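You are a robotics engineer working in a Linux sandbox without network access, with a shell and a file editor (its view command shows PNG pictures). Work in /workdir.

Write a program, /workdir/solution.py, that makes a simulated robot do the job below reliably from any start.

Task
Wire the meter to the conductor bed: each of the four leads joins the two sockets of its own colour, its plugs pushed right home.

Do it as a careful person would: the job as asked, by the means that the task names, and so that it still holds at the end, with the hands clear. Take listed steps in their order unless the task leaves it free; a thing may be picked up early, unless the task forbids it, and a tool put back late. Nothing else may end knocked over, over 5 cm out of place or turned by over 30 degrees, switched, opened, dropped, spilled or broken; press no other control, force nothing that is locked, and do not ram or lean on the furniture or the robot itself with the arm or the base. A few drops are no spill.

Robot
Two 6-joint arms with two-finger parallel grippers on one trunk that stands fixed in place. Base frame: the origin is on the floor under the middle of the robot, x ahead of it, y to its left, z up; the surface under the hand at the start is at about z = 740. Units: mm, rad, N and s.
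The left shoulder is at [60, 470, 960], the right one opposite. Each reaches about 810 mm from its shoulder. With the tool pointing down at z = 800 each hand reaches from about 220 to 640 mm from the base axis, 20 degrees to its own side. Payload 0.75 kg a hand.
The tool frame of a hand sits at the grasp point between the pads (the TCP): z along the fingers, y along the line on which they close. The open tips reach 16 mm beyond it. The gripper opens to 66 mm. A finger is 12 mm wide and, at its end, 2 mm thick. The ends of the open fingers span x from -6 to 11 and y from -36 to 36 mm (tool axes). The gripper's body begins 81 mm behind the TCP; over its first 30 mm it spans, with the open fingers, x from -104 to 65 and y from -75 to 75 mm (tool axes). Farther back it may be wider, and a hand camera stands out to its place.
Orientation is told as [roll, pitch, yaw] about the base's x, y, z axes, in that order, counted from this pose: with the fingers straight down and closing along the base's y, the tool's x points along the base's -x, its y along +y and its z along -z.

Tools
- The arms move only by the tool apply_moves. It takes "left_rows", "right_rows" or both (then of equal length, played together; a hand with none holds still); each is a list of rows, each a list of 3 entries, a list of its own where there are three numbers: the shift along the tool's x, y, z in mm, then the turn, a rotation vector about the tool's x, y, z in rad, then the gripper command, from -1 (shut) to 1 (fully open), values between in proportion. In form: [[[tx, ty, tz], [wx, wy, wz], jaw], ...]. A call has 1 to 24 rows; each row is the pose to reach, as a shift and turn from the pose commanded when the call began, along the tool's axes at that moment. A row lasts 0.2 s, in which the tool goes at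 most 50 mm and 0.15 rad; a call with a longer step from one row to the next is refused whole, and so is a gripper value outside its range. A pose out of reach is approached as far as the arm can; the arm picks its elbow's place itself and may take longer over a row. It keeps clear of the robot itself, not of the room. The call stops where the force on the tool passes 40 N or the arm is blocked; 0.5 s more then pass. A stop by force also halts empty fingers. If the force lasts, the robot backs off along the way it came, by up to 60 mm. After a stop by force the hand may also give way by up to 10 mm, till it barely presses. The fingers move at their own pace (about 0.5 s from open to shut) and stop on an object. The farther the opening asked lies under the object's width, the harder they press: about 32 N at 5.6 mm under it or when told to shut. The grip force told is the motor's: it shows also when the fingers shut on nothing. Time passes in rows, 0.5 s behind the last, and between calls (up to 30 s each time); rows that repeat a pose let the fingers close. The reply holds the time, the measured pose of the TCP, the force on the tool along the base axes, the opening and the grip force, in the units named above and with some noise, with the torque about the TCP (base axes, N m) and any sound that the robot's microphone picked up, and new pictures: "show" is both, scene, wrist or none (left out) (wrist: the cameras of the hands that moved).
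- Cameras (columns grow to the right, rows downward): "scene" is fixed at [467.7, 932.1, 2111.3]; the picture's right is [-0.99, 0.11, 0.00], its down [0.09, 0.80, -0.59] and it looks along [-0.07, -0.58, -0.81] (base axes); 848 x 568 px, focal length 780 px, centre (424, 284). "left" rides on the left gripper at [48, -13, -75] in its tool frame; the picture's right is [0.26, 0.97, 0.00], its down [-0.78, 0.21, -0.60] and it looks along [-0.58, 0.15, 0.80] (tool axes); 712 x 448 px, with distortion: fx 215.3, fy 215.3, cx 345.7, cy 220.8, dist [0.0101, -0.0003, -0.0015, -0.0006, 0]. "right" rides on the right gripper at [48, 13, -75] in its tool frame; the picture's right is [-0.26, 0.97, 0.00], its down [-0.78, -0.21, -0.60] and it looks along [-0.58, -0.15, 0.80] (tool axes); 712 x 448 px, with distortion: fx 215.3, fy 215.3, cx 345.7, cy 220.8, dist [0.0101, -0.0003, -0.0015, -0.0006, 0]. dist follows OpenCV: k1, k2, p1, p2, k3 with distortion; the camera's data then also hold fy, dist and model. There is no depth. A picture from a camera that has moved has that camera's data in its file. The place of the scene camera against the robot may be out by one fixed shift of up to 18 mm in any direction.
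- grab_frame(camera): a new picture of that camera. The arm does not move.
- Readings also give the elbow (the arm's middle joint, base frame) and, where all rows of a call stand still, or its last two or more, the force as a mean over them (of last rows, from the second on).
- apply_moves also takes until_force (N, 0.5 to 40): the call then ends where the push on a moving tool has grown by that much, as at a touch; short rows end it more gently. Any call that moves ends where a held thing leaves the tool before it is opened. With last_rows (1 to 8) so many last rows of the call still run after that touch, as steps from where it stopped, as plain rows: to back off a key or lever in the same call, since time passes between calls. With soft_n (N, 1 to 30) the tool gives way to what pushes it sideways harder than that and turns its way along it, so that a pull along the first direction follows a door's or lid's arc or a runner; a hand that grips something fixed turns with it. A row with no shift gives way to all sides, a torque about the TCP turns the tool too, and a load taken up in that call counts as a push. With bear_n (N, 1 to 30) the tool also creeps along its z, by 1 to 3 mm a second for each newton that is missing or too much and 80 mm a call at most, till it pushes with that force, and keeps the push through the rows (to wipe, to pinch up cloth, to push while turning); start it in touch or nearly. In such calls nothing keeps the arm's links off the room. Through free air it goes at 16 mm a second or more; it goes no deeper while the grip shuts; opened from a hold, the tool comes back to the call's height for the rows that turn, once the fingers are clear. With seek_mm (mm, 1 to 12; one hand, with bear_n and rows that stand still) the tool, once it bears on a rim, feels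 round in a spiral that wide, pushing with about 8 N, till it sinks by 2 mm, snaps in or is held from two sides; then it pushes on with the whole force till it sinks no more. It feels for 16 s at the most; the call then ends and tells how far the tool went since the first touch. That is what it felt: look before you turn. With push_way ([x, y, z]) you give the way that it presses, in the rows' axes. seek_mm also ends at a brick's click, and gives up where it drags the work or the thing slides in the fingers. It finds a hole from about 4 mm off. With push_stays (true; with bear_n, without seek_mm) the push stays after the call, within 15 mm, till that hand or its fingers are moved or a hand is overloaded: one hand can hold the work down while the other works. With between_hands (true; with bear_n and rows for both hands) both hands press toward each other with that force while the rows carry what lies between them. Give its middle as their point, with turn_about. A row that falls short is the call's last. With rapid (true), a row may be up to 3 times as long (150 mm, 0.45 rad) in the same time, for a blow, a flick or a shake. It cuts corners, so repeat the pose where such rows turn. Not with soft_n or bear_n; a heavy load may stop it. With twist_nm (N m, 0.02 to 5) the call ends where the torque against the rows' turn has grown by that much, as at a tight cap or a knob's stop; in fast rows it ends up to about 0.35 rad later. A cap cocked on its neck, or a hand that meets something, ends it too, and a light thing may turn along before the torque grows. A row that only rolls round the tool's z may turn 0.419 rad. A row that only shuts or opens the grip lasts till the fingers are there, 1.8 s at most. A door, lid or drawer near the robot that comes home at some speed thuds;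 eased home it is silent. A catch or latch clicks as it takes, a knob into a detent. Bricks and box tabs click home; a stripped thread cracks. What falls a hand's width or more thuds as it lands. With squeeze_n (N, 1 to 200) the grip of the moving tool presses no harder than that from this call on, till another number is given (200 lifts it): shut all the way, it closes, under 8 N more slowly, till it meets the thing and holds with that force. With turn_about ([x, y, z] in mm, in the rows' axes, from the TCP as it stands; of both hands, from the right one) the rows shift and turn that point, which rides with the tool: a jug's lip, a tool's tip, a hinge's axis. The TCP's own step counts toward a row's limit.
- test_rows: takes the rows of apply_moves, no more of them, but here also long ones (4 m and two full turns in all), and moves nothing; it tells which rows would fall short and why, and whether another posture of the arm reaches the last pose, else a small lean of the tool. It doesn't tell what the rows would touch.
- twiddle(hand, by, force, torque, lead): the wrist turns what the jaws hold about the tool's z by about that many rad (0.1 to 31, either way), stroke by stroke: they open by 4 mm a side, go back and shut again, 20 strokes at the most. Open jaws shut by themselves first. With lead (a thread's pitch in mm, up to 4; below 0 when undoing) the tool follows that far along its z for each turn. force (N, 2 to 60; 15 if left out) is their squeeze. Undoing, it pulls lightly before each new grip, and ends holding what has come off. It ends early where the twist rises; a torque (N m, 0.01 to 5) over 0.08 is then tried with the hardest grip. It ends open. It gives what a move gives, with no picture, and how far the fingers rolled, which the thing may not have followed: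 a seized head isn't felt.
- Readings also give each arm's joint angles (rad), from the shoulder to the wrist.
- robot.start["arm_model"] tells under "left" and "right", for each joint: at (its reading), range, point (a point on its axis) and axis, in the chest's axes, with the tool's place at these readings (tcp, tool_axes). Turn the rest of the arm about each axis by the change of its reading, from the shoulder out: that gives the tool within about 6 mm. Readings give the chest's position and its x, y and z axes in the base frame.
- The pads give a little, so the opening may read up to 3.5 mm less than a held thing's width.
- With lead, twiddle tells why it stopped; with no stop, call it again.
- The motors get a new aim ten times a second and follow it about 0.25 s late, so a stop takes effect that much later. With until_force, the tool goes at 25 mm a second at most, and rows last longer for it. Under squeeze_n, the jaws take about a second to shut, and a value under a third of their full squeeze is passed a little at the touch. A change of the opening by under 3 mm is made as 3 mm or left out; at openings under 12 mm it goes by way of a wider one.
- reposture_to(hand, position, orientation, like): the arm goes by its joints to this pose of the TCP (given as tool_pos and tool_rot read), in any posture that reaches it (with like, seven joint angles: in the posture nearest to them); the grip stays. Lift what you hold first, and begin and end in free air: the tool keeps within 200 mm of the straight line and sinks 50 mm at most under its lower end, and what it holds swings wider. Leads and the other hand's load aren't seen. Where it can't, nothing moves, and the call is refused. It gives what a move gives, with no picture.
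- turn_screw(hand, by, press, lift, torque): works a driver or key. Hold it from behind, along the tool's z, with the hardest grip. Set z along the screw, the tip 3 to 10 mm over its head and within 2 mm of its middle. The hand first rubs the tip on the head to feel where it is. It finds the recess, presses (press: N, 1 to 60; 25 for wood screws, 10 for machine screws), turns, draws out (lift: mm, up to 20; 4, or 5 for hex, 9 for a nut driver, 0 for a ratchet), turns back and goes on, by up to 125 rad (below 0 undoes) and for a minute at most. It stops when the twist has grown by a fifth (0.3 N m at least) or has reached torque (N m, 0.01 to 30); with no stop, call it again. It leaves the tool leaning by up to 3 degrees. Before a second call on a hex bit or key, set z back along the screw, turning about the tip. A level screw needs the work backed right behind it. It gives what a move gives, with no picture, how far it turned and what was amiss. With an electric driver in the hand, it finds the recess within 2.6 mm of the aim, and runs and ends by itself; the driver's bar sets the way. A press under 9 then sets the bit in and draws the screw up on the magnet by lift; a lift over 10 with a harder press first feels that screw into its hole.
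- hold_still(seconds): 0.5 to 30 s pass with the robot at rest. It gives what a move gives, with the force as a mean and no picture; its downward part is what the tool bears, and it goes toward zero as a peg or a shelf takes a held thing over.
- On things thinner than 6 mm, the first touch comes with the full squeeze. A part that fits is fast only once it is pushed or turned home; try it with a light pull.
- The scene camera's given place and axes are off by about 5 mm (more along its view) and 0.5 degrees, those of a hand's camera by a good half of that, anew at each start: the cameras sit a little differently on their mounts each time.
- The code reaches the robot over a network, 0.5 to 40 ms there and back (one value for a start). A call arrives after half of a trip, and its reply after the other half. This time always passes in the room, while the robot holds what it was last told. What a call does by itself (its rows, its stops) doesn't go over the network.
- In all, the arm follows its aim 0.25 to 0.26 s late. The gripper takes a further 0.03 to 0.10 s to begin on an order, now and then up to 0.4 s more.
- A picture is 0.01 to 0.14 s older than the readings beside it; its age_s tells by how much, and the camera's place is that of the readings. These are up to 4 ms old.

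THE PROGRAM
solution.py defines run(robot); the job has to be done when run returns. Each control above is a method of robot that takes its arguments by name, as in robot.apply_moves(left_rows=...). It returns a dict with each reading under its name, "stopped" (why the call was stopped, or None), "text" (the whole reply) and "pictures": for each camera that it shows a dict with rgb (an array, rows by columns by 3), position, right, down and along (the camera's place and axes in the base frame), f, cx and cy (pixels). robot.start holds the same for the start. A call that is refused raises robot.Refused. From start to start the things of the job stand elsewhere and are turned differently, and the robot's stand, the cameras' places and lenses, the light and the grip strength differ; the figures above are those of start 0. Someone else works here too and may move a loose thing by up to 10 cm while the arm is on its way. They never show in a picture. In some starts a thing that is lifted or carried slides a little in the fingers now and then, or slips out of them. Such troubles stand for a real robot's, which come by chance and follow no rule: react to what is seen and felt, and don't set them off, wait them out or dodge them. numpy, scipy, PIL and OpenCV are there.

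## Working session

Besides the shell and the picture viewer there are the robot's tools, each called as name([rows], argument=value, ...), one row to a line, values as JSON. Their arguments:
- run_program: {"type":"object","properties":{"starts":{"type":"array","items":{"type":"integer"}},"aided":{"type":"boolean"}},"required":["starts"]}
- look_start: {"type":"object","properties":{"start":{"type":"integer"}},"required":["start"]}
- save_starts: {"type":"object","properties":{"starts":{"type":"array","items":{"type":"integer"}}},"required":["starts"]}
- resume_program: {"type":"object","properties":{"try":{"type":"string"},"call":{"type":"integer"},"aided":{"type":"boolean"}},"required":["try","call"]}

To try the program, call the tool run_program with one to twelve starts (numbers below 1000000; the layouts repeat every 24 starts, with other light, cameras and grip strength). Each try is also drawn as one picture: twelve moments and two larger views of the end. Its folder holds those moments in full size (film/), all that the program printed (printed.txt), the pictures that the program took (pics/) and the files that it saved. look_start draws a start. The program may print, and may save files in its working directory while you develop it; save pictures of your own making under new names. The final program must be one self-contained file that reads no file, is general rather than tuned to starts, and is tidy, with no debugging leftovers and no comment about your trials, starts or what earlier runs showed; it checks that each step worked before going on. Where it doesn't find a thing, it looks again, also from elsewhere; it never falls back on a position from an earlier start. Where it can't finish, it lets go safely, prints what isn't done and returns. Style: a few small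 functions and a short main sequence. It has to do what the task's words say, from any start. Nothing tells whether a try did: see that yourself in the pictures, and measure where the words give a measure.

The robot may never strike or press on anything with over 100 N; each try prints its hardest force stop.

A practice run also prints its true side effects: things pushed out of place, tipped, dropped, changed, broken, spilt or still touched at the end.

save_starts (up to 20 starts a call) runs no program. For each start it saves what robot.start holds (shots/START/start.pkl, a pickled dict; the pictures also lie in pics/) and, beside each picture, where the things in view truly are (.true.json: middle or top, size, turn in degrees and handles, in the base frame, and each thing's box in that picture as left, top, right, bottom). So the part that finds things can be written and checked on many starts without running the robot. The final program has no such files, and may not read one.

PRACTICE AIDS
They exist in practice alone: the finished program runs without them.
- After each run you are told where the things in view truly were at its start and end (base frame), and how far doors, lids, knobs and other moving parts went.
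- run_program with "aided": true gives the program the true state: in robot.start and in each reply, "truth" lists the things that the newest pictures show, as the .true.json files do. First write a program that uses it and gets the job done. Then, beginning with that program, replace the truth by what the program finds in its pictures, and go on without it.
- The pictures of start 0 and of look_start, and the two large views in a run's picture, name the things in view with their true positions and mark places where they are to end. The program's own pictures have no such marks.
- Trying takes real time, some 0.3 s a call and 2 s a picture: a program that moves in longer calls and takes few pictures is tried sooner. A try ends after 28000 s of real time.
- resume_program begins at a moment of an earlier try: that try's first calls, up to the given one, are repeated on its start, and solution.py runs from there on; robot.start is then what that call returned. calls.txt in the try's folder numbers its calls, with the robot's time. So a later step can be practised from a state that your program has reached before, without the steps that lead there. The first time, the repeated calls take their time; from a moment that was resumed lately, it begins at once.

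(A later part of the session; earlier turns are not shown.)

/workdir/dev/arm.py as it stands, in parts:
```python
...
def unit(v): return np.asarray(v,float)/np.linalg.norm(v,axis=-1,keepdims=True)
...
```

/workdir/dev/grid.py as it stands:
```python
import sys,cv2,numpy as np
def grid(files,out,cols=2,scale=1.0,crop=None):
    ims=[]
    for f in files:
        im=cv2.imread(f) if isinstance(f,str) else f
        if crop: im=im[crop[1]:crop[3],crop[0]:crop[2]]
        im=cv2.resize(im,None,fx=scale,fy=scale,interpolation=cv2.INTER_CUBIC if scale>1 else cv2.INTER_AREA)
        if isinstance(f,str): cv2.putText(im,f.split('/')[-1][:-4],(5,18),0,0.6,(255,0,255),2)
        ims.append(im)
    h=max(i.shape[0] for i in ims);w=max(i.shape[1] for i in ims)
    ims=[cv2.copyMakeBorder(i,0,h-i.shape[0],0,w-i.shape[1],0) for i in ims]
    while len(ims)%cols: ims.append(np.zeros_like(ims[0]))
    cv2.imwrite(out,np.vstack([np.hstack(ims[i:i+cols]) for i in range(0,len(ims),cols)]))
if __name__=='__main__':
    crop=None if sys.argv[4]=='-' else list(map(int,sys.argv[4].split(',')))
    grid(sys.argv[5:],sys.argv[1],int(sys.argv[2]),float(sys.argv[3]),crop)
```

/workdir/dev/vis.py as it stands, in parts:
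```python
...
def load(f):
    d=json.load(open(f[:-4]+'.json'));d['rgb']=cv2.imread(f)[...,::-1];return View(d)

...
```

run_program(starts=[0,1,2,3,4,5,6,7,8,9,10,11], aided=true)

```text
start 0: the program ran to its end; ended at 43 s after 16 calls; force stops 0; side effects: none; picture: runs/008_start0/film.png
truly, at the start (base frame, mm): blue meter lead middle [406.0, 169.0, 743.0]; blue banana plug middle [389.0, 11.0, 746.0], turned 97.0 degrees; blue banana plug middle [443.0, 14.0, 746.0], turned 143.0 degrees; red meter lead middle [227.0, 230.0, 743.0]; red banana plug middle [222.0, 70.0, 746.0], turned 69.0 degrees; red banana plug middle [276.0, 78.0, 746.0], turned 88.0 degrees; black meter lead middle [337.0, -324.0, 744.0]; black banana plug middle [412.0, -182.0, 746.0], turned 54.0 degrees; black banana plug middle [453.0, -215.0, 746.0], turned -171.0 degrees; yellow meter lead middle [335.0, -230.0, 744.0]; yellow banana plug middle [249.0, -94.0, 746.0], turned -153.0 degrees; yellow banana plug middle [300.0, -77.0, 746.0], turned -158.0 degrees
truly, at the end (base frame, mm): blue meter lead middle [406.0, 169.0, 743.0]; blue banana plug middle [389.0, 11.0, 746.0], turned 97.0 degrees; blue banana plug middle [443.0, 14.0, 746.0], turned 143.0 degrees; red meter lead middle [227.0, 230.0, 743.0]; red banana plug middle [222.0, 70.0, 746.0], turned 69.0 degrees; red banana plug middle [276.0, 78.0, 746.0], turned 88.0 degrees; black meter lead middle [337.0, -324.0, 744.0]; black banana plug middle [412.0, -182.0, 746.0], turned 54.0 degrees; black banana plug middle [453.0, -215.0, 746.0], turned -171.0 degrees; yellow meter lead middle [335.0, -230.0, 744.0]; yellow banana plug middle [249.0, -94.0, 746.0], turned -153.0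 degrees; yellow banana plug middle [300.0, -77.0, 746.0], turned -158.0 degrees
left [300 170 890] [1.7 1.1 2.3] [0.89, 0.22, 1.87, -0.01, 1.05, 0.9] None
left [350 170 900] [-0.7  0.6  3.7] [0.93, 0.18, 1.92, -0.36, 0.86, 1.15] None
left [400 170 890] [-0.3  0.4  0. ] [0.96, 0.26, 2.0, -0.97, 0.69, 1.67] None
left [430 270 830] [ 0.  -1.5 -1.9] [0.62, 0.3, 2.09, -0.59, 0.46, 1.11] None
left [430  60 820] [0.7 0.4 1.2] [0.96, 0.7, 1.4, -0.48, 0.84, 1.24] None
left [350 100 850] [ 0.9 -1.3  0.6] [0.78, 0.39, 1.83, 0.51, 0.65, -1.16] None
right [ 300 -170  890] [ 2.9 -0.3 -3.3] [0.89, 0.23, 1.87, -0.0, 1.04, 0.89] None
right [ 350 -170  900] [-0.6  0.4  3.4] [0.93, 0.18, 1.92, -0.36, 0.85, 1.15] None
right [ 400 -170  890] [-1.6 -1.  -1.5] [0.96, 0.26, 2.0, -0.97, 0.69, 1.68] None
right [ 430 -270  830] [ 0.5  1.8 -2.8] [0.62, 0.3, 2.09, -0.6, 0.45, 1.12] None
right [430 -60 820] [-1.8  0.7  4.2] [0.97, 0.69, 1.39, -0.47, 0.86, 1.24] None
right [ 350 -100  850] [-0.4  0.3  0.5] [0.78, 0.39, 1.84, 0.51, 0.66, -1.16] None

start 1: the program ran to its end; ended at 44 s after 16 calls; force stops 0; side effects: none; picture: runs/008_start1/film.png
truly, at the start (base frame, mm): blue meter lead middle [289.0, 219.0, 747.0]; blue banana plug middle [351.0, 76.0, 746.0], turned -44.0 degrees; blue banana plug middle [396.0, 105.0, 746.0], turned 179.0 degrees; red meter lead middle [333.0, 289.0, 743.0]; red banana plug middle [245.0, 155.0, 746.0], turned 38.0 degrees; red banana plug middle [295.0, 134.0, 746.0], turned 131.0 degrees; black meter lead middle [433.0, -275.0, 743.0]; black banana plug middle [353.0, -148.0, 746.0], turned -3.0 degrees; black banana plug middle [397.0, -116.0, 746.0], turned -102.0 degrees; yellow meter lead middle [234.0, -146.0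, 743.0]; yellow banana plug middle [247.0, 13.0, 746.0], turned -78.0 degrees; yellow banana plug middle [299.0, -1.0, 746.0], turned -44.0 degrees
truly, at the end (base frame, mm): blue meter lead middle [289.0, 219.0, 747.0]; blue banana plug middle [351.0, 76.0, 746.0], turned -44.0 degrees; blue banana plug middle [396.0, 105.0, 746.0], turned 179.0 degrees; red meter lead middle [333.0, 289.0, 743.0]; red banana plug middle [245.0, 155.0, 746.0], turned 38.0 degrees; red banana plug middle [295.0, 134.0, 746.0], turned 131.0 degrees; black meter lead middle [433.0, -275.0, 743.0]; black banana plug middle [353.0, -148.0, 746.0], turned -3.0 degrees; black banana plug middle [397.0, -116.0, 746.0], turned -102.0 degrees; yellow meter lead middle [234.0, -146.0, 743.0]; yellow banana plug middle [247.0, 13.0, 746.0], turned -78.0 degrees; yellow banana plug middle [299.0, -1.0, 746.0], turned -44.0 degrees
left [300 170 890] [-0.5  0.2 -1. ] [0.89, 0.23, 1.87, 0.0, 1.05, 0.89] None
left [350 170 900] [0.8 1.3 3.1] [0.93, 0.18, 1.92, -0.36, 0.85, 1.15] None
left [400 170 890] [-0.1  0.4 -1.3] [0.96, 0.27, 2.0, -0.97, 0.69, 1.68] None
left [430 270 830] [ 1.3 -0.1 -1.2] [0.61, 0.3, 2.1, -0.6, 0.45, 1.11] None
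left [430  60 820] [-1.4 -0.6  1.7] [0.97, 0.7, 1.38, -0.47, 0.86, 1.24] None
left [350 100 850] [0.4 0.1 1.7] [0.78, 0.39, 1.84, 0.51, 0.66, -1.17] None
right [ 300 -170  890] [-1.2 -0.1 -2.2] [0.9, 0.23, 1.88, 0.0, 1.04, 0.9] None
right [ 350 -170  900] [0.6 0.8 2.3] [0.93, 0.19, 1.92, -0.36, 0.85, 1.15] None
right [ 400 -170  890] [ 0.2  0.  -1.6] [0.95, 0.27, 2.0, -0.97, 0.68, 1.68] None
right [ 430 -270  830] [0.7 0.3 0.5] [0.61, 0.3, 2.09, -0.58, 0.46, 1.1] None
right [430 -60 820] [-0.6  0.5  1.4] [0.96, 0.7, 1.39, -0.48, 0.85, 1.25] None
right [ 350 -100  850] [0.5 0.6 2.2] [0.78, 0.39, 1.83, 0.51, 0.67, -1.16] None

start 2: the program ran to its end; ended at 43 s after 16 calls; force stops 0; side effects: none; picture: runs/008_start2/film.png
truly, at the start (base frame, mm): blue meter lead middle [362.0, 174.0, 743.0]; blue banana plug middle [391.0, 20.0, 746.0], turned 3.0 degrees; blue banana plug middle [444.0, 35.0, 746.0], turned 110.0 degrees; red meter lead middle [310.0, 139.0, 743.0]; red banana plug middle [230.0, 1.0, 746.0], turned -19.0 degrees; red banana plug middle [280.0, -16.0, 746.0], turned -13.0 degrees; black meter lead middle [419.0, -278.0, 743.0]; black banana plug middle [360.0, -130.0, 746.0], turned -33.0 degrees; black banana plug middle [412.0, -119.0, 746.0], turned -121.0 degrees; yellow meter lead middle [303.0, -247.0, 743.0]; yellow banana plug middle [244.0, -99.0, 746.0], turned -52.0 degrees; yellow banana plug middle [297.0, -88.0, 746.0], turned -18.0 degrees
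truly, at the end (base frame, mm): blue meter lead middle [362.0, 174.0, 743.0]; blue banana plug middle [391.0, 20.0, 746.0], turned 3.0 degrees; blue banana plug middle [444.0, 35.0, 746.0], turned 110.0 degrees; red meter lead middle [310.0, 139.0, 743.0]; red banana plug middle [230.0, 1.0, 746.0], turned -19.0 degrees; red banana plug middle [280.0, -16.0, 746.0], turned -13.0 degrees; black meter lead middle [419.0, -278.0, 743.0]; black banana plug middle [360.0, -130.0, 746.0], turned -33.0 degrees; black banana plug middle [412.0, -119.0, 746.0], turned -121.0 degrees; yellow meter lead middle [303.0, -247.0, 743.0]; yellow banana plug middle [244.0, -99.0, 746.0], turned -52.0 degrees; yellow banana plug middle [297.0, -88.0, 746.0], turned -18.0 degrees
left [300 170 890] [ 2.1  1.5 -0.7] [0.89, 0.22, 1.87, -0.0, 1.04, 0.89] None
left [350 170 900] [-0.3  0.2  2.1] [0.93, 0.19, 1.92, -0.36, 0.85, 1.15] None
left [400 170 890] [-0.7 -0.3 -1.8] [0.96, 0.27, 1.99, -0.97, 0.69, 1.68] None
left [430 270 830] [-0.7 -0.4 -0.4] [0.61, 0.29, 2.1, -0.59, 0.45, 1.11] None
left [430  60 820] [ 0.9 -1.9  2.4] [0.96, 0.7, 1.38, -0.48, 0.86, 1.24] None
left [350 100 850] [ 0.7 -0.5  2.6] [0.78, 0.39, 1.84, 0.51, 0.66, -1.16] None
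right [ 300 -170  890] [ 2.8  0.1 -0.9] [0.89, 0.23, 1.87, -0.0, 1.05, 0.89] None
right [ 350 -170  900] [-1.9 -1.   1.5] [0.93, 0.18, 1.93, -0.37, 0.85, 1.16] None
right [ 400 -170  890] [-0.5  0.  -0.7] [0.96, 0.27, 1.99, -0.96, 0.69, 1.66] None
right [ 430 -270  830] [ 0.8 -0.5 -1.2] [0.61, 0.3, 2.1, -0.58, 0.45, 1.1] None
right [430 -60 820] [-0.2  1.5  2.7] [0.96, 0.7, 1.39, -0.48, 0.85, 1.25] None
right [ 350 -100  850] [0.6 1.4 1.9] [0.78, 0.39, 1.83, 0.51, 0.67, -1.16] None

start 3: the program ran to its end; ended at 44 s after 16 calls; force stops 0; side effects: none; picture: runs/008_start3/film.png
truly, at the start (base frame, mm): blue meter lead middle [401.0, 284.0, 743.0]; blue banana plug middle [460.0, 128.0, 746.0], turned 86.0 degrees; blue banana plug middle [502.0, 172.0, 746.0], turned 45.0 degrees; red meter lead middle [387.0, 348.0, 744.0]; red banana plug middle [393.0, 189.0, 746.0], turned -78.0 degrees; red banana plug middle [432.0, 197.0, 746.0], turned -162.0 degrees; black meter lead middle [361.0, -154.0, 743.0]; black banana plug middle [369.0, 9.0, 746.0], turned -69.0 degrees; black banana plug middle [418.0, -15.0, 746.0], turned -169.0 degrees; yellow meter lead middle [278.0, -336.0, 743.0]; yellow banana plug middle [271.0, -177.0, 746.0], turned -71.0 degrees; yellow banana plug middle [324.0, -184.0, 746.0], turned 179.0 degrees
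truly, at the end (base frame, mm): blue meter lead middle [401.0, 284.0, 743.0]; blue banana plug middle [460.0, 128.0, 746.0], turned 86.0 degrees; blue banana plug middle [502.0, 172.0, 746.0], turned 45.0 degrees; red meter lead middle [387.0, 348.0, 744.0]; red banana plug middle [393.0, 189.0, 746.0], turned -78.0 degrees; red banana plug middle [432.0, 197.0, 746.0], turned -162.0 degrees; black meter lead middle [361.0, -154.0, 743.0]; black banana plug middle [369.0, 9.0, 746.0], turned -69.0 degrees; black banana plug middle [418.0, -15.0, 746.0], turned -169.0 degrees; yellow meter lead middle [278.0, -336.0, 743.0]; yellow banana plug middle [271.0, -177.0, 746.0], turned -71.0 degrees; yellow banana plug middle [324.0, -184.0, 746.0], turned 179.0 degrees
left [300 170 890] [-0.4 -0.6 -0.5] [0.9, 0.23, 1.87, 0.01, 1.05, 0.89] None
left [350 170 900] [0.2 0.1 3.9] [0.93, 0.18, 1.92, -0.37, 0.85, 1.16] None
left [400 170 890] [-0.2  0.6 -1.8] [0.95, 0.27, 2.0, -0.98, 0.68, 1.68] None
left [430 270 830] [ 1.1 -0.8 -0.4] [0.61, 0.3, 2.09, -0.58, 0.46, 1.09] None
left [430  60 820] [ 1.2 -0.3  2. ] [0.96, 0.71, 1.37, -0.47, 0.86, 1.23] None
left [350 100 850] [-0.9 -0.4  0.2] [0.78, 0.39, 1.84, 0.51, 0.66, -1.16] None
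right [ 300 -170  890] [ 2.7 -0.3 -0.1] [0.89, 0.23, 1.86, -0.0, 1.06, 0.89] None
right [ 350 -170  900] [ 0.1 -0.7  2.5] [0.93, 0.18, 1.92, -0.36, 0.84, 1.15] None
right [ 400 -170  890] [-0.4 -0.1 -1.6] [0.96, 0.27, 2.0, -0.98, 0.68, 1.68] None
right [ 430 -270  830] [-1.1  0.6  0.6] [0.61, 0.29, 2.1, -0.59, 0.46, 1.1] None
right [430 -60 820] [ 0.9 -0.8  1.8] [0.96, 0.7, 1.39, -0.47, 0.86, 1.24] None
right [ 350 -100  850] [0.9 0.8 0.8] [0.78, 0.39, 1.83, 0.51, 0.66, -1.17] None

start 4: the program ran to its end; ended at 44 s after 16 calls; force stops 0; side effects: none; picture: runs/008_start4/film.png
truly, at the start (base frame, mm): blue meter lead middle [402.0, 112.0, 743.0]; blue banana plug middle [378.0, -46.0, 746.0], turned 95.0 degrees; blue banana plug middle [432.0, -45.0, 746.0], turned 140.0 degrees; red meter lead middle [252.0, 223.0, 743.0]; red banana plug middle [299.0, 71.0, 746.0], turned 113.0 degrees; red banana plug middle [347.0, 95.0, 746.0], turned 105.0 degrees; black meter lead middle [415.0, -274.0, 743.0]; black banana plug middle [372.0, -124.0, 746.0], turned -165.0 degrees; black banana plug middle [424.0, -112.0, 746.0], turned -17.0 degrees; yellow meter lead middle [359.0, -335.0, 743.0]; yellow banana plug middle [264.0, -207.0, 746.0], turned -96.0 degrees; yellow banana plug middle [312.0, -184.0, 746.0], turned 114.0 degrees
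truly, at the end (base frame, mm): blue meter lead middle [402.0, 112.0, 743.0]; blue banana plug middle [378.0, -46.0, 746.0], turned 95.0 degrees; blue banana plug middle [432.0, -45.0, 746.0], turned 140.0 degrees; red meter lead middle [252.0, 223.0, 743.0]; red banana plug middle [299.0, 71.0, 746.0], turned 113.0 degrees; red banana plug middle [347.0, 95.0, 746.0], turned 105.0 degrees; black meter lead middle [415.0, -274.0, 743.0]; black banana plug middle [372.0, -124.0, 746.0], turned -165.0 degrees; black banana plug middle [424.0, -112.0, 746.0], turned -17.0 degrees; yellow meter lead middle [359.0, -335.0, 743.0]; yellow banana plug middle [264.0, -207.0, 746.0], turned -96.0 degrees; yellow banana plug middle [312.0, -184.0, 746.0], turned 114.0 degrees
left [300 170 890] [-0.8  2.6 -2.2] [0.89, 0.22, 1.88, -0.0, 1.04, 0.89] None
left [350 170 900] [ 2.6 -0.6  1.9] [0.93, 0.19, 1.91, -0.37, 0.85, 1.16] None
left [400 170 890] [ 0.9  1.1 -2.3] [0.95, 0.27, 2.0, -0.98, 0.68, 1.68] None
left [430 270 830] [-0.4  1.9 -2. ] [0.61, 0.3, 2.1, -0.58, 0.45, 1.09] None
left [430  60 820] [-1.7 -3.6  3. ] [0.97, 0.7, 1.38, -0.48, 0.86, 1.25] None
left [350 100 850] [-0.1  0.2  1.6] [0.78, 0.39, 1.84, 0.51, 0.66, -1.17] None
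right [ 300 -170  890] [-1.2  1.7 -1.1] [0.9, 0.23, 1.87, -0.0, 1.05, 0.9] None
right [ 350 -170  900] [ 1.6 -1.5  2.5] [0.92, 0.19, 1.92, -0.36, 0.85, 1.14] None
right [ 400 -170  890] [ 0.8  0.3 -0.8] [0.96, 0.27, 1.99, -0.97, 0.69, 1.67] None
right [ 430 -270  830] [-0.2 -0.7 -2.1] [0.61, 0.3, 2.1, -0.6, 0.45, 1.12] None
right [430 -60 820] [0.1 0.3 3.7] [0.96, 0.7, 1.38, -0.47, 0.86, 1.23] None
right [ 350 -100  850] [-1.   1.5  1. ] [0.79, 0.39, 1.83, 0.49, 0.66, -1.14] None

start 5: the program ran to its end; ended at 44 s after 16 calls; force stops 0; side effects: none; picture: runs/008_start5/film.png
truly, at the start (base frame, mm): blue meter lead middle [409.0, 288.0, 743.0]; blue banana plug middle [441.0, 132.0, 746.0], turned 115.0 degrees; blue banana plug middle [491.0, 152.0, 746.0], turned 161.0 degrees; red meter lead middle [343.0, 135.0, 743.0]; red banana plug middle [267.0, -5.0, 746.0], turned 63.0 degrees; red banana plug middle [318.0, -22.0, 746.0], turned 59.0 degrees; black meter lead middle [465.0, -328.0, 743.0]; black banana plug middle [384.0, -197.0, 746.0], turned 14.0 degrees; black banana plug middle [430.0, -170.0, 746.0], turned -101.0 degrees; yellow meter lead middle [350.0, -196.0, 743.0]; yellow banana plug middle [372.0, -54.0, 746.0], turned -35.0 degrees; yellow banana plug middle [426.0, -53.0, 746.0], turned -120.0 degrees
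truly, at the end (base frame, mm): blue meter lead middle [409.0, 288.0, 743.0]; blue banana plug middle [441.0, 132.0, 746.0], turned 115.0 degrees; blue banana plug middle [491.0, 152.0, 746.0], turned 161.0 degrees; red meter lead middle [343.0, 135.0, 743.0]; red banana plug middle [267.0, -5.0, 746.0], turned 63.0 degrees; red banana plug middle [318.0, -22.0, 746.0], turned 59.0 degrees; black meter lead middle [465.0, -328.0, 743.0]; black banana plug middle [384.0, -197.0, 746.0], turned 14.0 degrees; black banana plug middle [430.0, -170.0, 746.0], turned -101.0 degrees; yellow meter lead middle [350.0, -196.0, 743.0]; yellow banana plug middle [372.0, -54.0, 746.0], turned -35.0 degrees; yellow banana plug middle [426.0, -53.0, 746.0], turned -120.0 degrees
left [300 170 890] [ 0.5 -0.9 -0.2] [0.9, 0.23, 1.87, -0.0, 1.05, 0.9] None
left [350 170 900] [0.2 0.7 2.3] [0.93, 0.18, 1.92, -0.36, 0.84, 1.14] None
left [400 170 890] [-1.3 -0.4 -2.3] [0.96, 0.27, 2.0, -0.97, 0.69, 1.68] None
left [430 270 830] [0.6 1.7 0.2] [0.61, 0.29, 2.1, -0.58, 0.46, 1.1] None
left [430  60 820] [ 0.  -1.9  1.1] [0.97, 0.71, 1.38, -0.48, 0.85, 1.24] None
left [350 100 850] [-0.3  0.   0.9] [0.78, 0.39, 1.84, 0.51, 0.66, -1.17] None
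right [ 300 -170  890] [1.6 0.5 0.8] [0.89, 0.23, 1.86, 0.0, 1.05, 0.89] None
right [ 350 -170  900] [-1.   1.   1.8] [0.94, 0.19, 1.92, -0.37, 0.86, 1.16] None
right [ 400 -170  890] [ 0.  -0.7 -2.6] [0.95, 0.27, 2.0, -0.98, 0.68, 1.69] None
right [ 430 -270  830] [ 0.2  1.2 -0.9] [0.62, 0.3, 2.09, -0.6, 0.46, 1.11] None
right [430 -60 820] [0.3 1.5 4. ] [0.96, 0.7, 1.39, -0.47, 0.85, 1.24] None
right [ 350 -100  850] [ 0.6 -0.1  2.2] [0.78, 0.39, 1.84, 0.51, 0.66, -1.17] None

start 6: the program ran to its end; ended at 43 s after 16 calls; force stops 0; side effects: none; picture: runs/008_start6/film.png
truly, at the start (base frame, mm): blue meter lead middle [369.0, 154.0, 743.0]; blue banana plug middle [345.0, -6.0, 746.0], turned 44.0 degrees; blue banana plug middle [395.0, 13.0, 746.0], turned -173.0 degrees; red meter lead middle [393.0, 325.0, 743.0]; red banana plug middle [342.0, 174.0, 746.0], turned 172.0 degrees; red banana plug middle [395.0, 166.0, 746.0], turned 96.0 degrees; black meter lead middle [484.0, -193.0, 743.0]; black banana plug middle [412.0, -67.0, 746.0], turned 15.0 degrees; black banana plug middle [454.0, -33.0, 746.0], turned -108.0 degrees; yellow meter lead middle [249.0, -266.0, 743.0]; yellow banana plug middle [296.0, -114.0, 746.0], turned -37.0 degrees
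truly, at the end (base frame, mm): blue meter lead middle [369.0, 154.0, 743.0]; blue banana plug middle [345.0, -6.0, 746.0], turned 44.0 degrees; blue banana plug middle [395.0, 13.0, 746.0], turned -173.0 degrees; red meter lead middle [393.0, 325.0, 743.0]; red banana plug middle [342.0, 174.0, 746.0], turned 172.0 degrees; red banana plug middle [395.0, 166.0, 746.0], turned 96.0 degrees; black meter lead middle [484.0, -193.0, 743.0]; black banana plug middle [412.0, -67.0, 746.0], turned 15.0 degrees; black banana plug middle [454.0, -33.0, 746.0], turned -108.0 degrees; yellow meter lead middle [249.0, -266.0, 743.0]; yellow banana plug middle [242.0, -107.0, 746.0], turned -71.0 degrees; yellow banana plug middle [296.0, -114.0, 746.0], turned -37.0 degrees
left [300 170 890] [-0.9 -1.3  0.1] [0.9, 0.22, 1.87, 0.01, 1.04, 0.89] None
left [350 170 900] [0.3 0.6 1.6] [0.93, 0.19, 1.92, -0.37, 0.85, 1.15] None
left [400 170 890] [ 0.  -0.3 -1.3] [0.96, 0.27, 2.0, -0.98, 0.68, 1.68] None
left [430 270 830] [ 0.1 -1.3 -0.6] [0.61, 0.3, 2.09, -0.58, 0.46, 1.1] None
left [430  60 820] [-1.3 -0.8  3.7] [0.97, 0.69, 1.39, -0.48, 0.85, 1.25] None
left [350 100 850] [1.2 0.6 1.5] [0.78, 0.39, 1.84, 0.51, 0.66, -1.17] None
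right [ 300 -170  890] [ 0.5  1.1 -1.1] [0.9, 0.23, 1.87, 0.0, 1.04, 0.9] None
right [ 350 -170  900] [ 1.  -1.   3.9] [0.93, 0.19, 1.92, -0.36, 0.86, 1.14] None
right [ 400 -170  890] [ 0.1 -0.8 -1.6] [0.95, 0.27, 2.0, -0.98, 0.68, 1.68] None
right [ 430 -270  830] [-1.4 -0.2 -0.2] [0.61, 0.29, 2.1, -0.59, 0.46, 1.1] None
right [430 -60 820] [-0.5  0.5  0.9] [0.96, 0.7, 1.39, -0.48, 0.85, 1.25] None
right [ 350 -100  850] [-0.1  1.   2.4] [0.78, 0.39, 1.83, 0.5, 0.67, -1.15] None

start 7: the program ran to its end; ended at 44 s after 16 calls; force stops 0; side effects: none; picture: runs/008_start7/film.png
truly, at the start (base frame, mm): blue meter lead middle [382.0, 238.0, 743.0]; blue banana plug middle [378.0, 79.0, 746.0], turned 102.0 degrees; blue banana plug middle [431.0, 86.0, 746.0], turned 147.0 degrees; red meter lead middle [240.0, 301.0, 743.0]; red banana plug middle [246.0, 142.0, 746.0], turned 93.0 degrees; red banana plug middle [299.0, 153.0, 746.0], turned 90.0 degrees; black meter lead middle [395.0, -286.0, 743.0]; black banana plug middle [398.0, -127.0, 746.0], turned -56.0 degrees; black banana plug middle [451.0, -137.0, 746.0], turned -144.0 degrees; yellow meter lead middle [276.0, -152.0, 743.0]; yellow banana plug middle [333.0, -4.0, 746.0], turned -95.0 degrees; yellow banana plug middle [379.0, -31.0, 746.0], turned -61.0 degrees
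truly, at the end (base frame, mm): blue meter lead middle [382.0, 238.0, 743.0]; blue banana plug middle [378.0, 79.0, 746.0], turned 102.0 degrees; blue banana plug middle [431.0, 86.0, 746.0], turned 147.0 degrees; red meter lead middle [240.0, 301.0, 743.0]; black meter lead middle [395.0, -286.0, 743.0]; black banana plug middle [398.0, -127.0, 746.0], turned -56.0 degrees; black banana plug middle [451.0, -137.0, 746.0], turned -144.0 degrees; yellow meter lead middle [276.0, -152.0, 743.0]; yellow banana plug middle [333.0, -4.0, 746.0], turned -95.0 degrees; yellow banana plug middle [379.0, -31.0, 746.0], turned -61.0 degrees
left [300 170 890] [-2.4 -0.4  1. ] [0.9, 0.22, 1.87, -0.0, 1.05, 0.9] None
left [350 170 900] [0.4 1.6 0.8] [0.93, 0.19, 1.93, -0.37, 0.84, 1.15] None
left [400 170 890] [ 1.  -0.7 -2.2] [0.95, 0.27, 1.99, -0.97, 0.69, 1.67] None
left [430 270 830] [ 0.7  0.1 -0.6] [0.61, 0.3, 2.1, -0.59, 0.45, 1.1] None
left [430  60 820] [-0.4 -2.5  2.2] [0.96, 0.71, 1.37, -0.47, 0.87, 1.23] None
left [350 100 850] [0.7 0.6 1. ] [0.78, 0.39, 1.84, 0.51, 0.66, -1.16] None
right [ 300 -170  890] [ 0.3  0.5 -1.2] [0.9, 0.23, 1.87, -0.0, 1.05, 0.9] None
right [ 350 -170  900] [0.8 0.1 2.9] [0.93, 0.19, 1.91, -0.36, 0.86, 1.14] None
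right [ 400 -170  890] [-0.8 -0.1 -0.2] [0.96, 0.26, 2.0, -0.97, 0.69, 1.68] None
right [ 430 -270  830] [ 0.9  0.2 -1.2] [0.61, 0.3, 2.1, -0.59, 0.45, 1.11] None
right [430 -60 820] [0.1 1.2 2.9] [0.96, 0.7, 1.38, -0.47, 0.85, 1.24] None
right [ 350 -100  850] [-0.4 -0.2  0.5] [0.78, 0.39, 1.84, 0.5, 0.66, -1.15] None

start 8: the program ran to its end; ended at 43 s after 16 calls; force stops 0; side effects: none; picture: runs/008_start8/film.png
truly, at the start (base frame, mm): blue meter lead middle [335.0, 156.0, 743.0]; blue banana plug middle [390.0, 7.0, 746.0], turned 106.0 degrees; blue banana plug middle [439.0, 34.0, 746.0], turned 130.0 degrees; red meter lead middle [331.0, 214.0, 745.0]; red banana plug middle [255.0, 70.0, 746.0], turned -108.0 degrees; red banana plug middle [298.0, 64.0, 746.0], turned -112.0 degrees; black meter lead middle [488.0, -305.0, 743.0]; black banana plug middle [454.0, -164.0, 746.0], turned 20.0 degrees; black banana plug middle [505.0, -144.0, 746.0], turned -151.0 degrees; yellow meter lead middle [348.0, -280.0, 743.0]; yellow banana plug middle [256.0, -151.0, 746.0], turned -38.0 degrees; yellow banana plug middle [304.0, -128.0, 746.0], turned -4.0 degrees
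truly, at the end (base frame, mm): blue meter lead middle [335.0, 156.0, 743.0]; blue banana plug middle [390.0, 7.0, 746.0], turned 106.0 degrees; blue banana plug middle [439.0, 34.0, 746.0], turned 130.0 degrees; red meter lead middle [331.0, 214.0, 745.0]; red banana plug middle [255.0, 70.0, 746.0], turned -108.0 degrees; red banana plug middle [298.0, 64.0, 746.0], turned -112.0 degrees; black meter lead middle [488.0, -305.0, 743.0]; black banana plug middle [454.0, -164.0, 746.0], turned 20.0 degrees; black banana plug middle [505.0, -144.0, 746.0], turned -151.0 degrees; yellow meter lead middle [348.0, -280.0, 743.0]; yellow banana plug middle [256.0, -151.0, 746.0], turned -38.0 degrees; yellow banana plug middle [304.0, -128.0, 746.0], turned -4.0 degrees
left [300 170 890] [-0.2  0.8 -1.5] [0.9, 0.22, 1.88, -0.0, 1.04, 0.9] None
left [350 170 900] [1.4 1.1 4.5] [0.93, 0.18, 1.92, -0.36, 0.86, 1.14] None
left [400 170 890] [-0.3  0.4 -1.3] [0.96, 0.27, 2.0, -0.98, 0.68, 1.68] None
left [430 270 830] [-1.1 -2.1  0.3] [0.62, 0.29, 2.09, -0.59, 0.46, 1.11] None
left [430  60 820] [ 0.3 -0.4  1.9] [0.96, 0.7, 1.39, -0.48, 0.85, 1.24] None
left [350 100 850] [0.  0.1 0.6] [0.78, 0.39, 1.84, 0.51, 0.67, -1.16] None
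right [ 300 -170  890] [ 0.6 -0.6 -2.1] [0.89, 0.23, 1.87, 0.0, 1.05, 0.89] None
right [ 350 -170  900] [-0.7  0.3  3.3] [0.93, 0.19, 1.92, -0.37, 0.86, 1.15] None
right [ 400 -170  890] [ 0.7  0.3 -1.7] [0.95, 0.27, 1.99, -0.97, 0.68, 1.67] None
right [ 430 -270  830] [-0.8  0.2 -1.4] [0.61, 0.3, 2.1, -0.59, 0.46, 1.11] None
right [430 -60 820] [0.7 0.6 1. ] [0.96, 0.7, 1.39, -0.48, 0.85, 1.25] None
right [ 350 -100  850] [-0.2 -0.1  2.5] [0.78, 0.38, 1.84, 0.5, 0.66, -1.15] None

start 9: the program ran to its end; ended at 44 s after 16 calls; force stops 0; side effects: none; picture: runs/008_start9/film.png
truly, at the start (base frame, mm): blue meter lead middle [500.0, 289.0, 743.0]; blue banana plug middle [450.0, 162.0, 746.0], turned -13.0 degrees; blue banana plug middle [492.0, 128.0, 746.0], turned 132.0 degrees; red meter lead middle [244.0, 251.0, 743.0]; red banana plug middle [253.0, 92.0, 746.0], turned 94.0 degrees; red banana plug middle [306.0, 104.0, 746.0], turned 91.0 degrees; black meter lead middle [483.0, -148.0, 743.0]; black banana plug middle [414.0, -16.0, 746.0], turned 2.0 degrees; black banana plug middle [460.0, 12.0, 746.0], turned -108.0 degrees; yellow meter lead middle [259.0, -225.0, 743.0]; yellow banana plug middle [237.0, -67.0, 746.0], turned -66.0 degrees; yellow banana plug middle [291.0, -69.0, 746.0], turned -32.0 degrees
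truly, at the end (base frame, mm): blue meter lead middle [500.0, 289.0, 743.0]; blue banana plug middle [450.0, 162.0, 746.0], turned -13.0 degrees; blue banana plug middle [492.0, 128.0, 746.0], turned 132.0 degrees; red meter lead middle [244.0, 251.0, 743.0]; red banana plug middle [253.0, 92.0, 746.0], turned 94.0 degrees; red banana plug middle [306.0, 104.0, 746.0], turned 91.0 degrees; black meter lead middle [483.0, -148.0, 743.0]; black banana plug middle [414.0, -16.0, 746.0], turned 2.0 degrees; black banana plug middle [460.0, 12.0, 746.0], turned -108.0 degrees; yellow meter lead middle [259.0, -225.0, 743.0]; yellow banana plug middle [237.0, -67.0, 746.0], turned -66.0 degrees; yellow banana plug middle [291.0, -69.0, 746.0], turned -32.0 degrees
left [300 170 890] [-1.2  0.7 -1.5] [0.9, 0.22, 1.87, -0.0, 1.05, 0.9] None
left [350 170 900] [-0.1  0.9  1.8] [0.93, 0.18, 1.93, -0.36, 0.84, 1.15] None
left [400 170 890] [ 0.9  0.1 -0.8] [0.95, 0.27, 1.99, -0.97, 0.69, 1.66] None
left [430 270 830] [-0.4 -0.9  0.6] [0.61, 0.29, 2.09, -0.58, 0.46, 1.09] None
left [430  60 820] [-0.4 -0.4  0.7] [0.96, 0.7, 1.39, -0.48, 0.85, 1.25] None
left [350 100 850] [ 0.4 -0.1  2.6] [0.78, 0.38, 1.84, 0.52, 0.66, -1.17] None
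right [ 300 -170  890] [-0.5 -0.5 -2.3] [0.9, 0.22, 1.88, -0.0, 1.04, 0.9] None
right [ 350 -170  900] [1.5 0.6 4.6] [0.93, 0.19, 1.91, -0.36, 0.86, 1.15] None
right [ 400 -170  890] [ 0.1  0.2 -2.1] [0.95, 0.27, 1.99, -0.96, 0.68, 1.67] None
right [ 430 -270  830] [ 0.5  0.5 -0.2] [0.61, 0.3, 2.09, -0.6, 0.46, 1.11] None
right [430 -60 820] [-0.2  0.2  1.9] [0.96, 0.7, 1.38, -0.48, 0.86, 1.24] None
right [ 350 -100  850] [-0.6 -0.1  1.8] [0.78, 0.39, 1.84, 0.52, 0.66, -1.18] None

start 10: the program ran to its end; ended at 43 s after 16 calls; force stops 0; side effects: none; picture: runs/008_start10/film.png
truly, at the start (base frame, mm): blue meter lead middle [345.0, 146.0, 743.0]; blue banana plug middle [325.0, -15.0, 746.0], turned 43.0 degrees; blue banana plug middle [374.0, 7.0, 746.0], turned 178.0 degrees; red meter lead middle [291.0, 216.0, 743.0]; red banana plug middle [243.0, 64.0, 746.0], turned 73.0 degrees; red banana plug middle [297.0, 57.0, 746.0], turned 69.0 degrees; black meter lead middle [410.0, -199.0, 743.0]; black banana plug middle [391.0, -90.0, 746.0], turned -9.0 degrees; black banana plug middle [433.0, -56.0, 746.0], turned -64.0 degrees; yellow meter lead middle [351.0, -313.0, 743.0]; yellow banana plug middle [331.0, -156.0, 746.0], turned -66.0 degrees; yellow banana plug middle [385.0, -158.0, 746.0], turned -17.0 degrees
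truly, at the end (base frame, mm): blue meter lead middle [345.0, 146.0, 743.0]; blue banana plug middle [325.0, -15.0, 746.0], turned 43.0 degrees; blue banana plug middle [374.0, 7.0, 746.0], turned 178.0 degrees; red meter lead middle [291.0, 216.0, 743.0]; red banana plug middle [243.0, 64.0, 746.0], turned 73.0 degrees; red banana plug middle [297.0, 57.0, 746.0], turned 69.0 degrees; black meter lead middle [410.0, -199.0, 743.0]; black banana plug middle [391.0, -90.0, 746.0], turned -9.0 degrees; black banana plug middle [433.0, -56.0, 746.0], turned -64.0 degrees; yellow meter lead middle [351.0, -313.0, 743.0]; yellow banana plug middle [331.0, -156.0, 746.0], turned -66.0 degrees; yellow banana plug middle [385.0, -158.0, 746.0], turned -17.0 degrees
left [300 170 890] [-0.7 -0.4 -2.6] [0.9, 0.23, 1.87, 0.01, 1.04, 0.89] None
left [350 170 900] [0.3 1.1 2.9] [0.93, 0.18, 1.93, -0.37, 0.84, 1.15] None
left [400 170 890] [0.3 0.1 1.2] [0.95, 0.26, 1.99, -0.97, 0.69, 1.66] None
left [430 270 830] [-1.5  0.2 -1.3] [0.61, 0.29, 2.1, -0.59, 0.46, 1.1] None
left [430  60 820] [ 1.6 -0.9  0.5] [0.96, 0.71, 1.38, -0.47, 0.85, 1.24] None
left [350 100 850] [ 0.6 -1.3  2.3] [0.78, 0.39, 1.83, 0.5, 0.66, -1.15] None
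right [ 300 -170  890] [-2.1 -0.1  0.5] [0.9, 0.22, 1.87, 0.0, 1.05, 0.9] None
right [ 350 -170  900] [0.3 1.  2.5] [0.93, 0.19, 1.92, -0.37, 0.85, 1.16] None
right [ 400 -170  890] [-0.5 -0.6 -1.9] [0.95, 0.27, 2.0, -0.98, 0.68, 1.68] None
right [ 430 -270  830] [-1.7  1.2 -1.5] [0.62, 0.3, 2.1, -0.6, 0.45, 1.12] None
right [430 -60 820] [0.5 0.1 4.3] [0.96, 0.7, 1.38, -0.47, 0.86, 1.24] None
right [ 350 -100  850] [1.8 1.  1.3] [0.78, 0.39, 1.83, 0.51, 0.66, -1.16] None

start 11: the program ran to its end; ended at 44 s after 16 calls; force stops 0; side effects: none; picture: runs/008_start11/film.png
truly, at the start (base frame, mm): blue meter lead middle [401.0, 219.0, 743.0]; blue banana plug middle [465.0, 73.0, 746.0], turned 19.0 degrees; blue banana plug middle [510.0, 103.0, 746.0], turned -167.0 degrees; red meter lead middle [375.0, 210.0, 745.0]; red banana plug middle [272.0, 88.0, 746.0], turned -36.0 degrees; red banana plug middle [316.0, 63.0, 746.0], turned -23.0 degrees; black meter lead middle [515.0, -270.0, 783.0]; black banana plug middle [407.0, -174.0, 746.0], turned -140.0 degrees; black banana plug middle [451.0, -142.0, 746.0], turned 23.0 degrees; yellow meter lead middle [339.0, -199.0, 743.0]; yellow banana plug middle [339.0, -40.0, 746.0], turned -87.0 degrees; yellow banana plug middle [392.0, -50.0, 746.0], turned -37.0 degrees
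truly, at the end (base frame, mm): blue meter lead middle [401.0, 219.0, 743.0]; blue banana plug middle [465.0, 73.0, 746.0], turned 19.0 degrees; blue banana plug middle [510.0, 103.0, 746.0], turned -167.0 degrees; red meter lead middle [375.0, 210.0, 745.0]; red banana plug middle [272.0, 88.0, 746.0], turned -36.0 degrees; red banana plug middle [316.0, 63.0, 746.0], turned -23.0 degrees; black meter lead middle [515.0, -270.0, 783.0]; black banana plug middle [407.0, -174.0, 746.0], turned -140.0 degrees; black banana plug middle [451.0, -142.0, 746.0], turned 23.0 degrees; yellow meter lead middle [339.0, -199.0, 743.0]; yellow banana plug middle [339.0, -40.0, 746.0], turned -87.0 degrees; yellow banana plug middle [392.0, -50.0, 746.0], turned -37.0 degrees
left [300 170 890] [-0.8  0.1 -1.3] [0.9, 0.22, 1.88, -0.0, 1.04, 0.9] None
left [350 170 900] [-0.8  1.   2.5] [0.93, 0.18, 1.92, -0.37, 0.85, 1.15] None
left [400 170 890] [ 0.   0.5 -0.8] [0.95, 0.26, 2.0, -0.97, 0.68, 1.67] None
left [430 270 830] [ 0.9 -0.1 -0.9] [0.61, 0.3, 2.1, -0.6, 0.45, 1.12] None
left [430  60 820] [ 1.1 -1.   2.5] [0.96, 0.7, 1.38, -0.47, 0.86, 1.23] None
left [350 100 850] [-0.4 -0.6  0.7] [0.78, 0.39, 1.84, 0.5, 0.65, -1.15] None
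right [ 300 -170  890] [-1.   1.7 -1.9] [0.9, 0.23, 1.87, 0.01, 1.04, 0.9] None
right [ 350 -170  900] [-0.2 -0.1  3.1] [0.93, 0.19, 1.92, -0.37, 0.86, 1.16] None
right [ 400 -170  890] [ 1.  -2.8 -1.6] [0.95, 0.26, 2.0, -0.97, 0.68, 1.67] None
right [ 430 -270  830] [ 0.4 -0.3 -1. ] [0.61, 0.3, 2.1, -0.58, 0.46, 1.09] None
right [430 -60 820] [-1.1  1.2  2.6] [0.96, 0.7, 1.39, -0.47, 0.86, 1.24] None
right [ 350 -100  850] [1.  0.4 2.3] [0.78, 0.39, 1.84, 0.51, 0.66, -1.16] None
```

```bash
cd /workdir
python3 - <<'E'
import cv2,numpy as np,sys,glob
sys.path.insert(0,'dev')
from grid import grid
f=sorted(glob.glob('runs/008_start11/pics/0*png'))[3:]
grid(f,'view/a.png',3,0.85)
E
```

```text
(no output)
```

View /workdir/view/a.png

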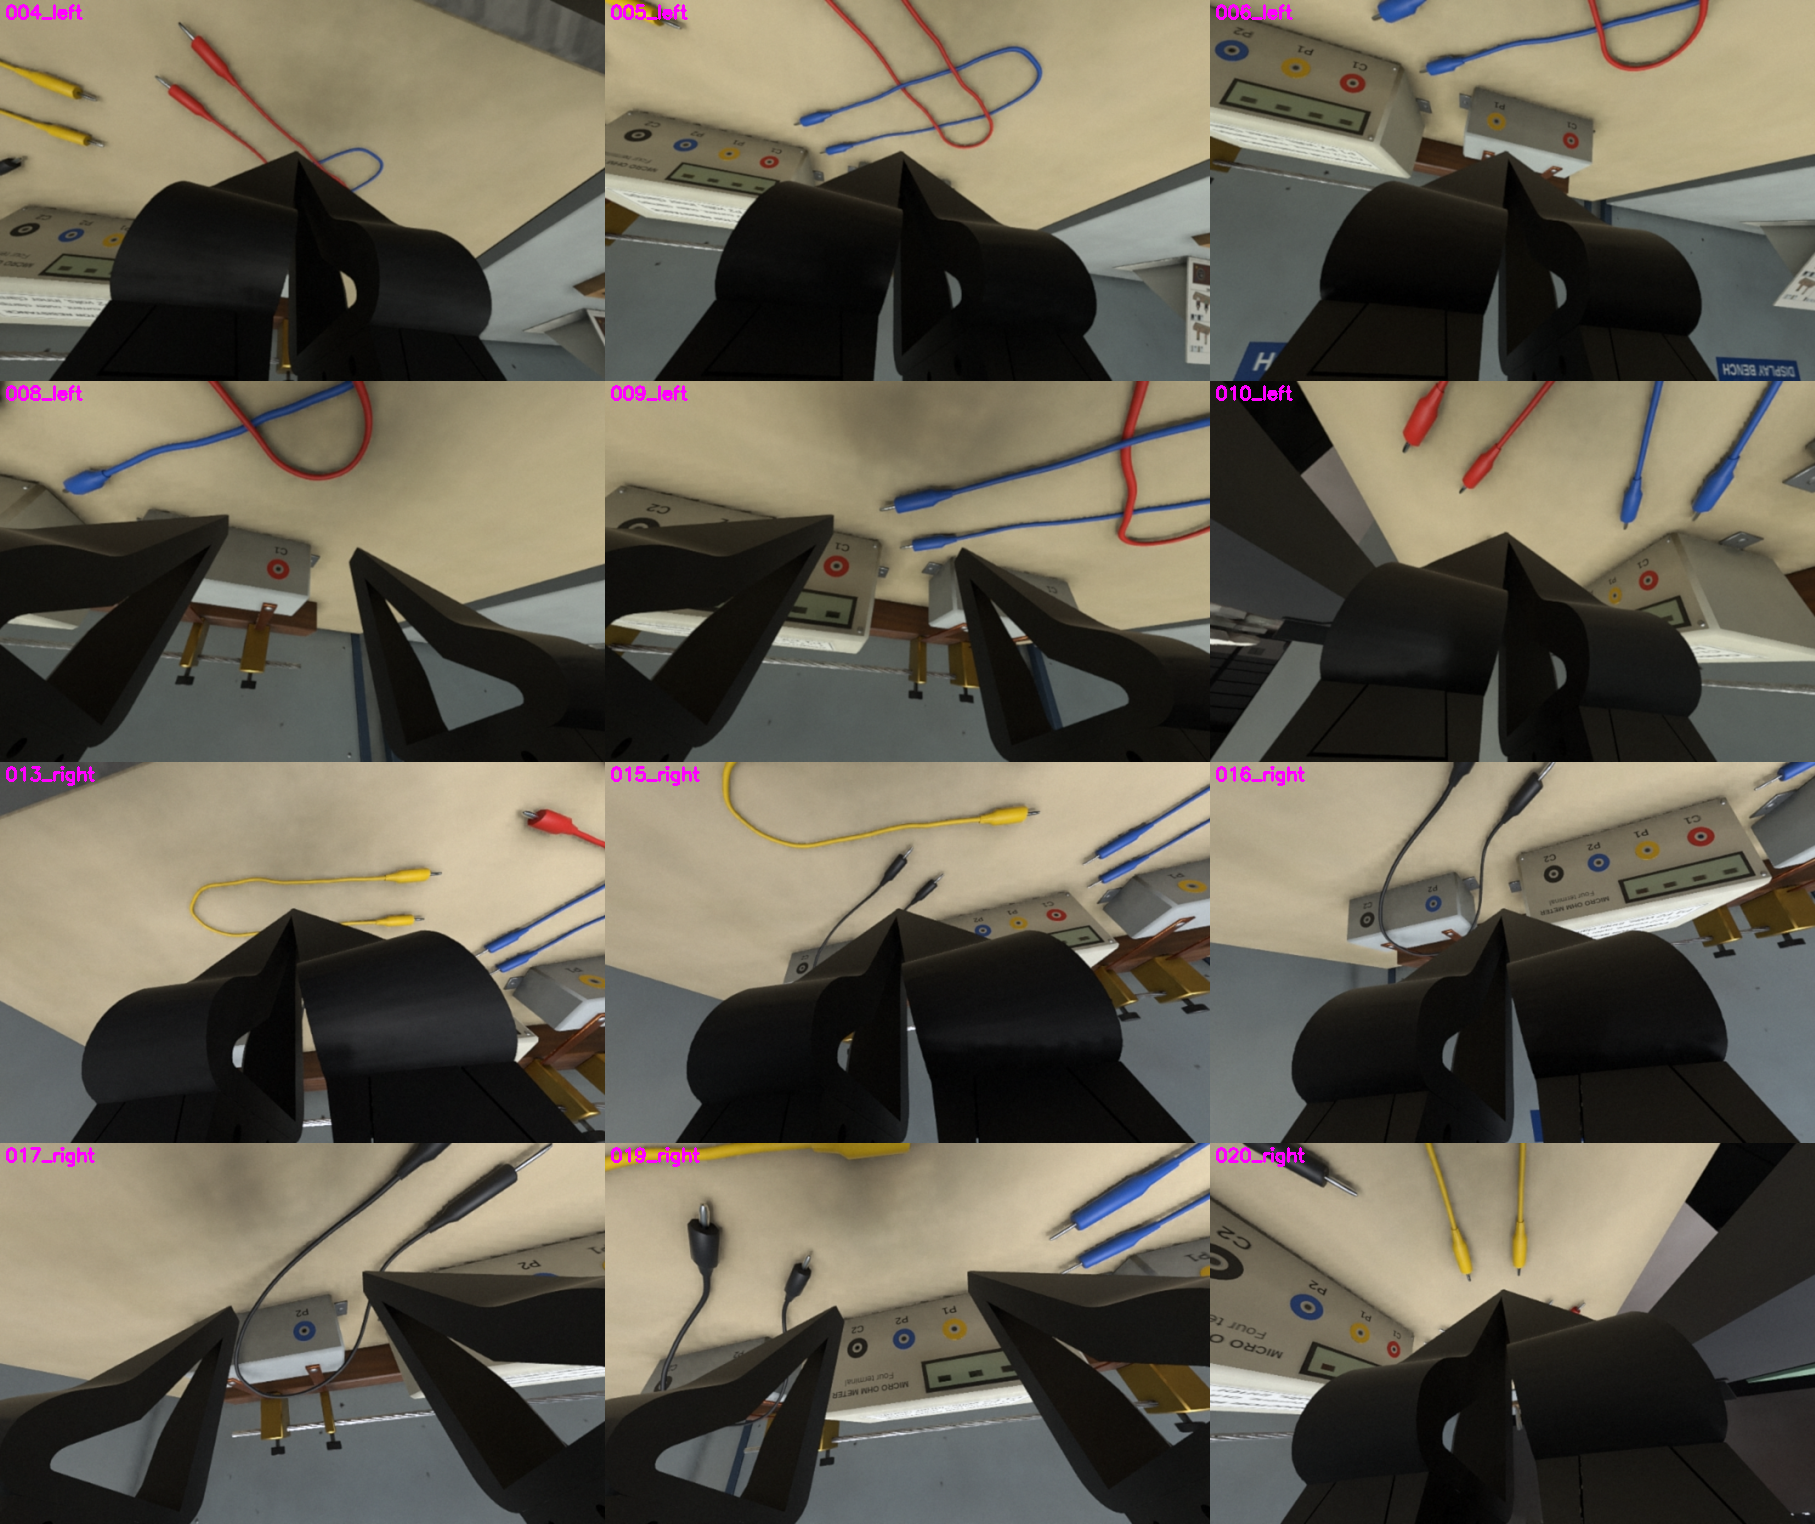

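```bash
cd /workdir; cat > dev/see.py <<'E'
from scipy import ndimage
from scipy.special import ndtr
TABLE = 740.0
COLOURS = ("blue", "black", "red", "yellow")
FINGER = np.array([(x, out, z) for x, z, outs in [(-2, 16, (0, 2)), (8, 16, (0, 2)), (-27, -40, (0, 27)), (20, -20, (0, 20)), (27, -38, (0, 32)), (20, -60, (0, 36)), (-20, -60, (0, 36))] for out in outs], float)
class View:
    def __init__(self, picture):
        self.rgb = np.asarray(picture["rgb"], np.float32)
        self.eye = np.array(picture["position"], float)
        self.axes = Rotation.from_matrix(np.array([picture[k] for k in ("right", "down", "along")], float)).as_matrix()
        self.focal = np.array([picture["f"], picture.get("fy", picture["f"])])
        self.centre = np.array([picture["cx"], picture["cy"]])
        self.dist = np.array(picture.get("dist", np.zeros(5)), float)
        x, y = np.meshgrid(np.arange(230, 500, 3.0), np.arange(-500, 500, 3.0))
        seen = self.sample(self.rgb, np.stack([x, y, 0 * x + TABLE], -1)).reshape(-1, 3)
        light = seen.sum(1)
        self.table = np.median(seen[light > 0.75 * np.percentile(light[light > 0], 95)], 0)
        self.tone = (self.rgb / self.table).astype(np.float32)
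    def project(self, points):
        X = (np.asarray(points, float) - self.eye) @ self.axes.T
        z = np.maximum(X[..., 2], 1e-3)
        x, y = np.clip(X[..., 0] / z, -4, 4), np.clip(X[..., 1] / z, -4, 4)
        r = np.minimum(x * x + y * y, 9)
        k1, k2, p1, p2, k3 = self.dist
        g = 1 + r * (k1 + r * (k2 + r * k3))
        return np.stack([x * g + 2 * p1 * x * y + p2 * (r + 2 * x * x), y * g + p1 * (r + 2 * y * y) + 2 * p2 * x * y], -1) * self.focal + self.centre
    def rays(self, uv):
        uv = np.asarray(uv, float)
        xy = cv2.undistortPoints(((uv - self.centre) / self.focal).reshape(-1, 1, 2), np.eye(3), self.dist).reshape(uv.shape)
        return unit(np.concatenate([xy, np.ones_like(xy[..., :1])], -1) @ self.axes)
    def sample(self, image, points):
        return lookup(image, self.project(points))
def lookup(image, uv):
    uv = np.asarray(uv, np.float32)
    return cv2.remap(image, uv[..., 0], uv[..., 1], cv2.INTER_LINEAR)
E
cat > dev/t1.py <<'E'
exec(open('dev/arm.py').read()+open('dev/see.py').read())
import sys;sys.path.insert(0,'dev')
from grid import grid
np.set_printoptions(precision=2,suppress=True,linewidth=200)
ims=[]
for st in range(12):
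    log=pickle.load(open(f'runs/008_start{st}/log.pkl','rb'))
    row=[]
    for k in (5,7):
        side,r=log[k];v=View(r['pictures'][side])
        x,y=np.meshgrid(np.arange(180,560,1.),np.arange(-260,260,1.))
        P=np.stack([x,y,0*x+746.5],-1)
        im=np.clip(v.sample(v.tone,P)*170,0,255).astype(np.uint8)[...,::-1].copy()
        for t in r['truth']:
            if 'plug' in t['name']: cv2.circle(im,(int(t['centre'][0]-180),int(t['centre'][1]+260)),2,(0,255,0),-1)
        cv2.putText(im,f'{st} {v.table.astype(int)}',(5,18),0,0.6,(255,0,255),2)
        row.append(im)
    if st in (0,1,3,4,5,8,10): ims+=row
grid(ims[:10],'view/a.png',5,1)
E
python3 dev/t1.py
```

```text
(no output)
```

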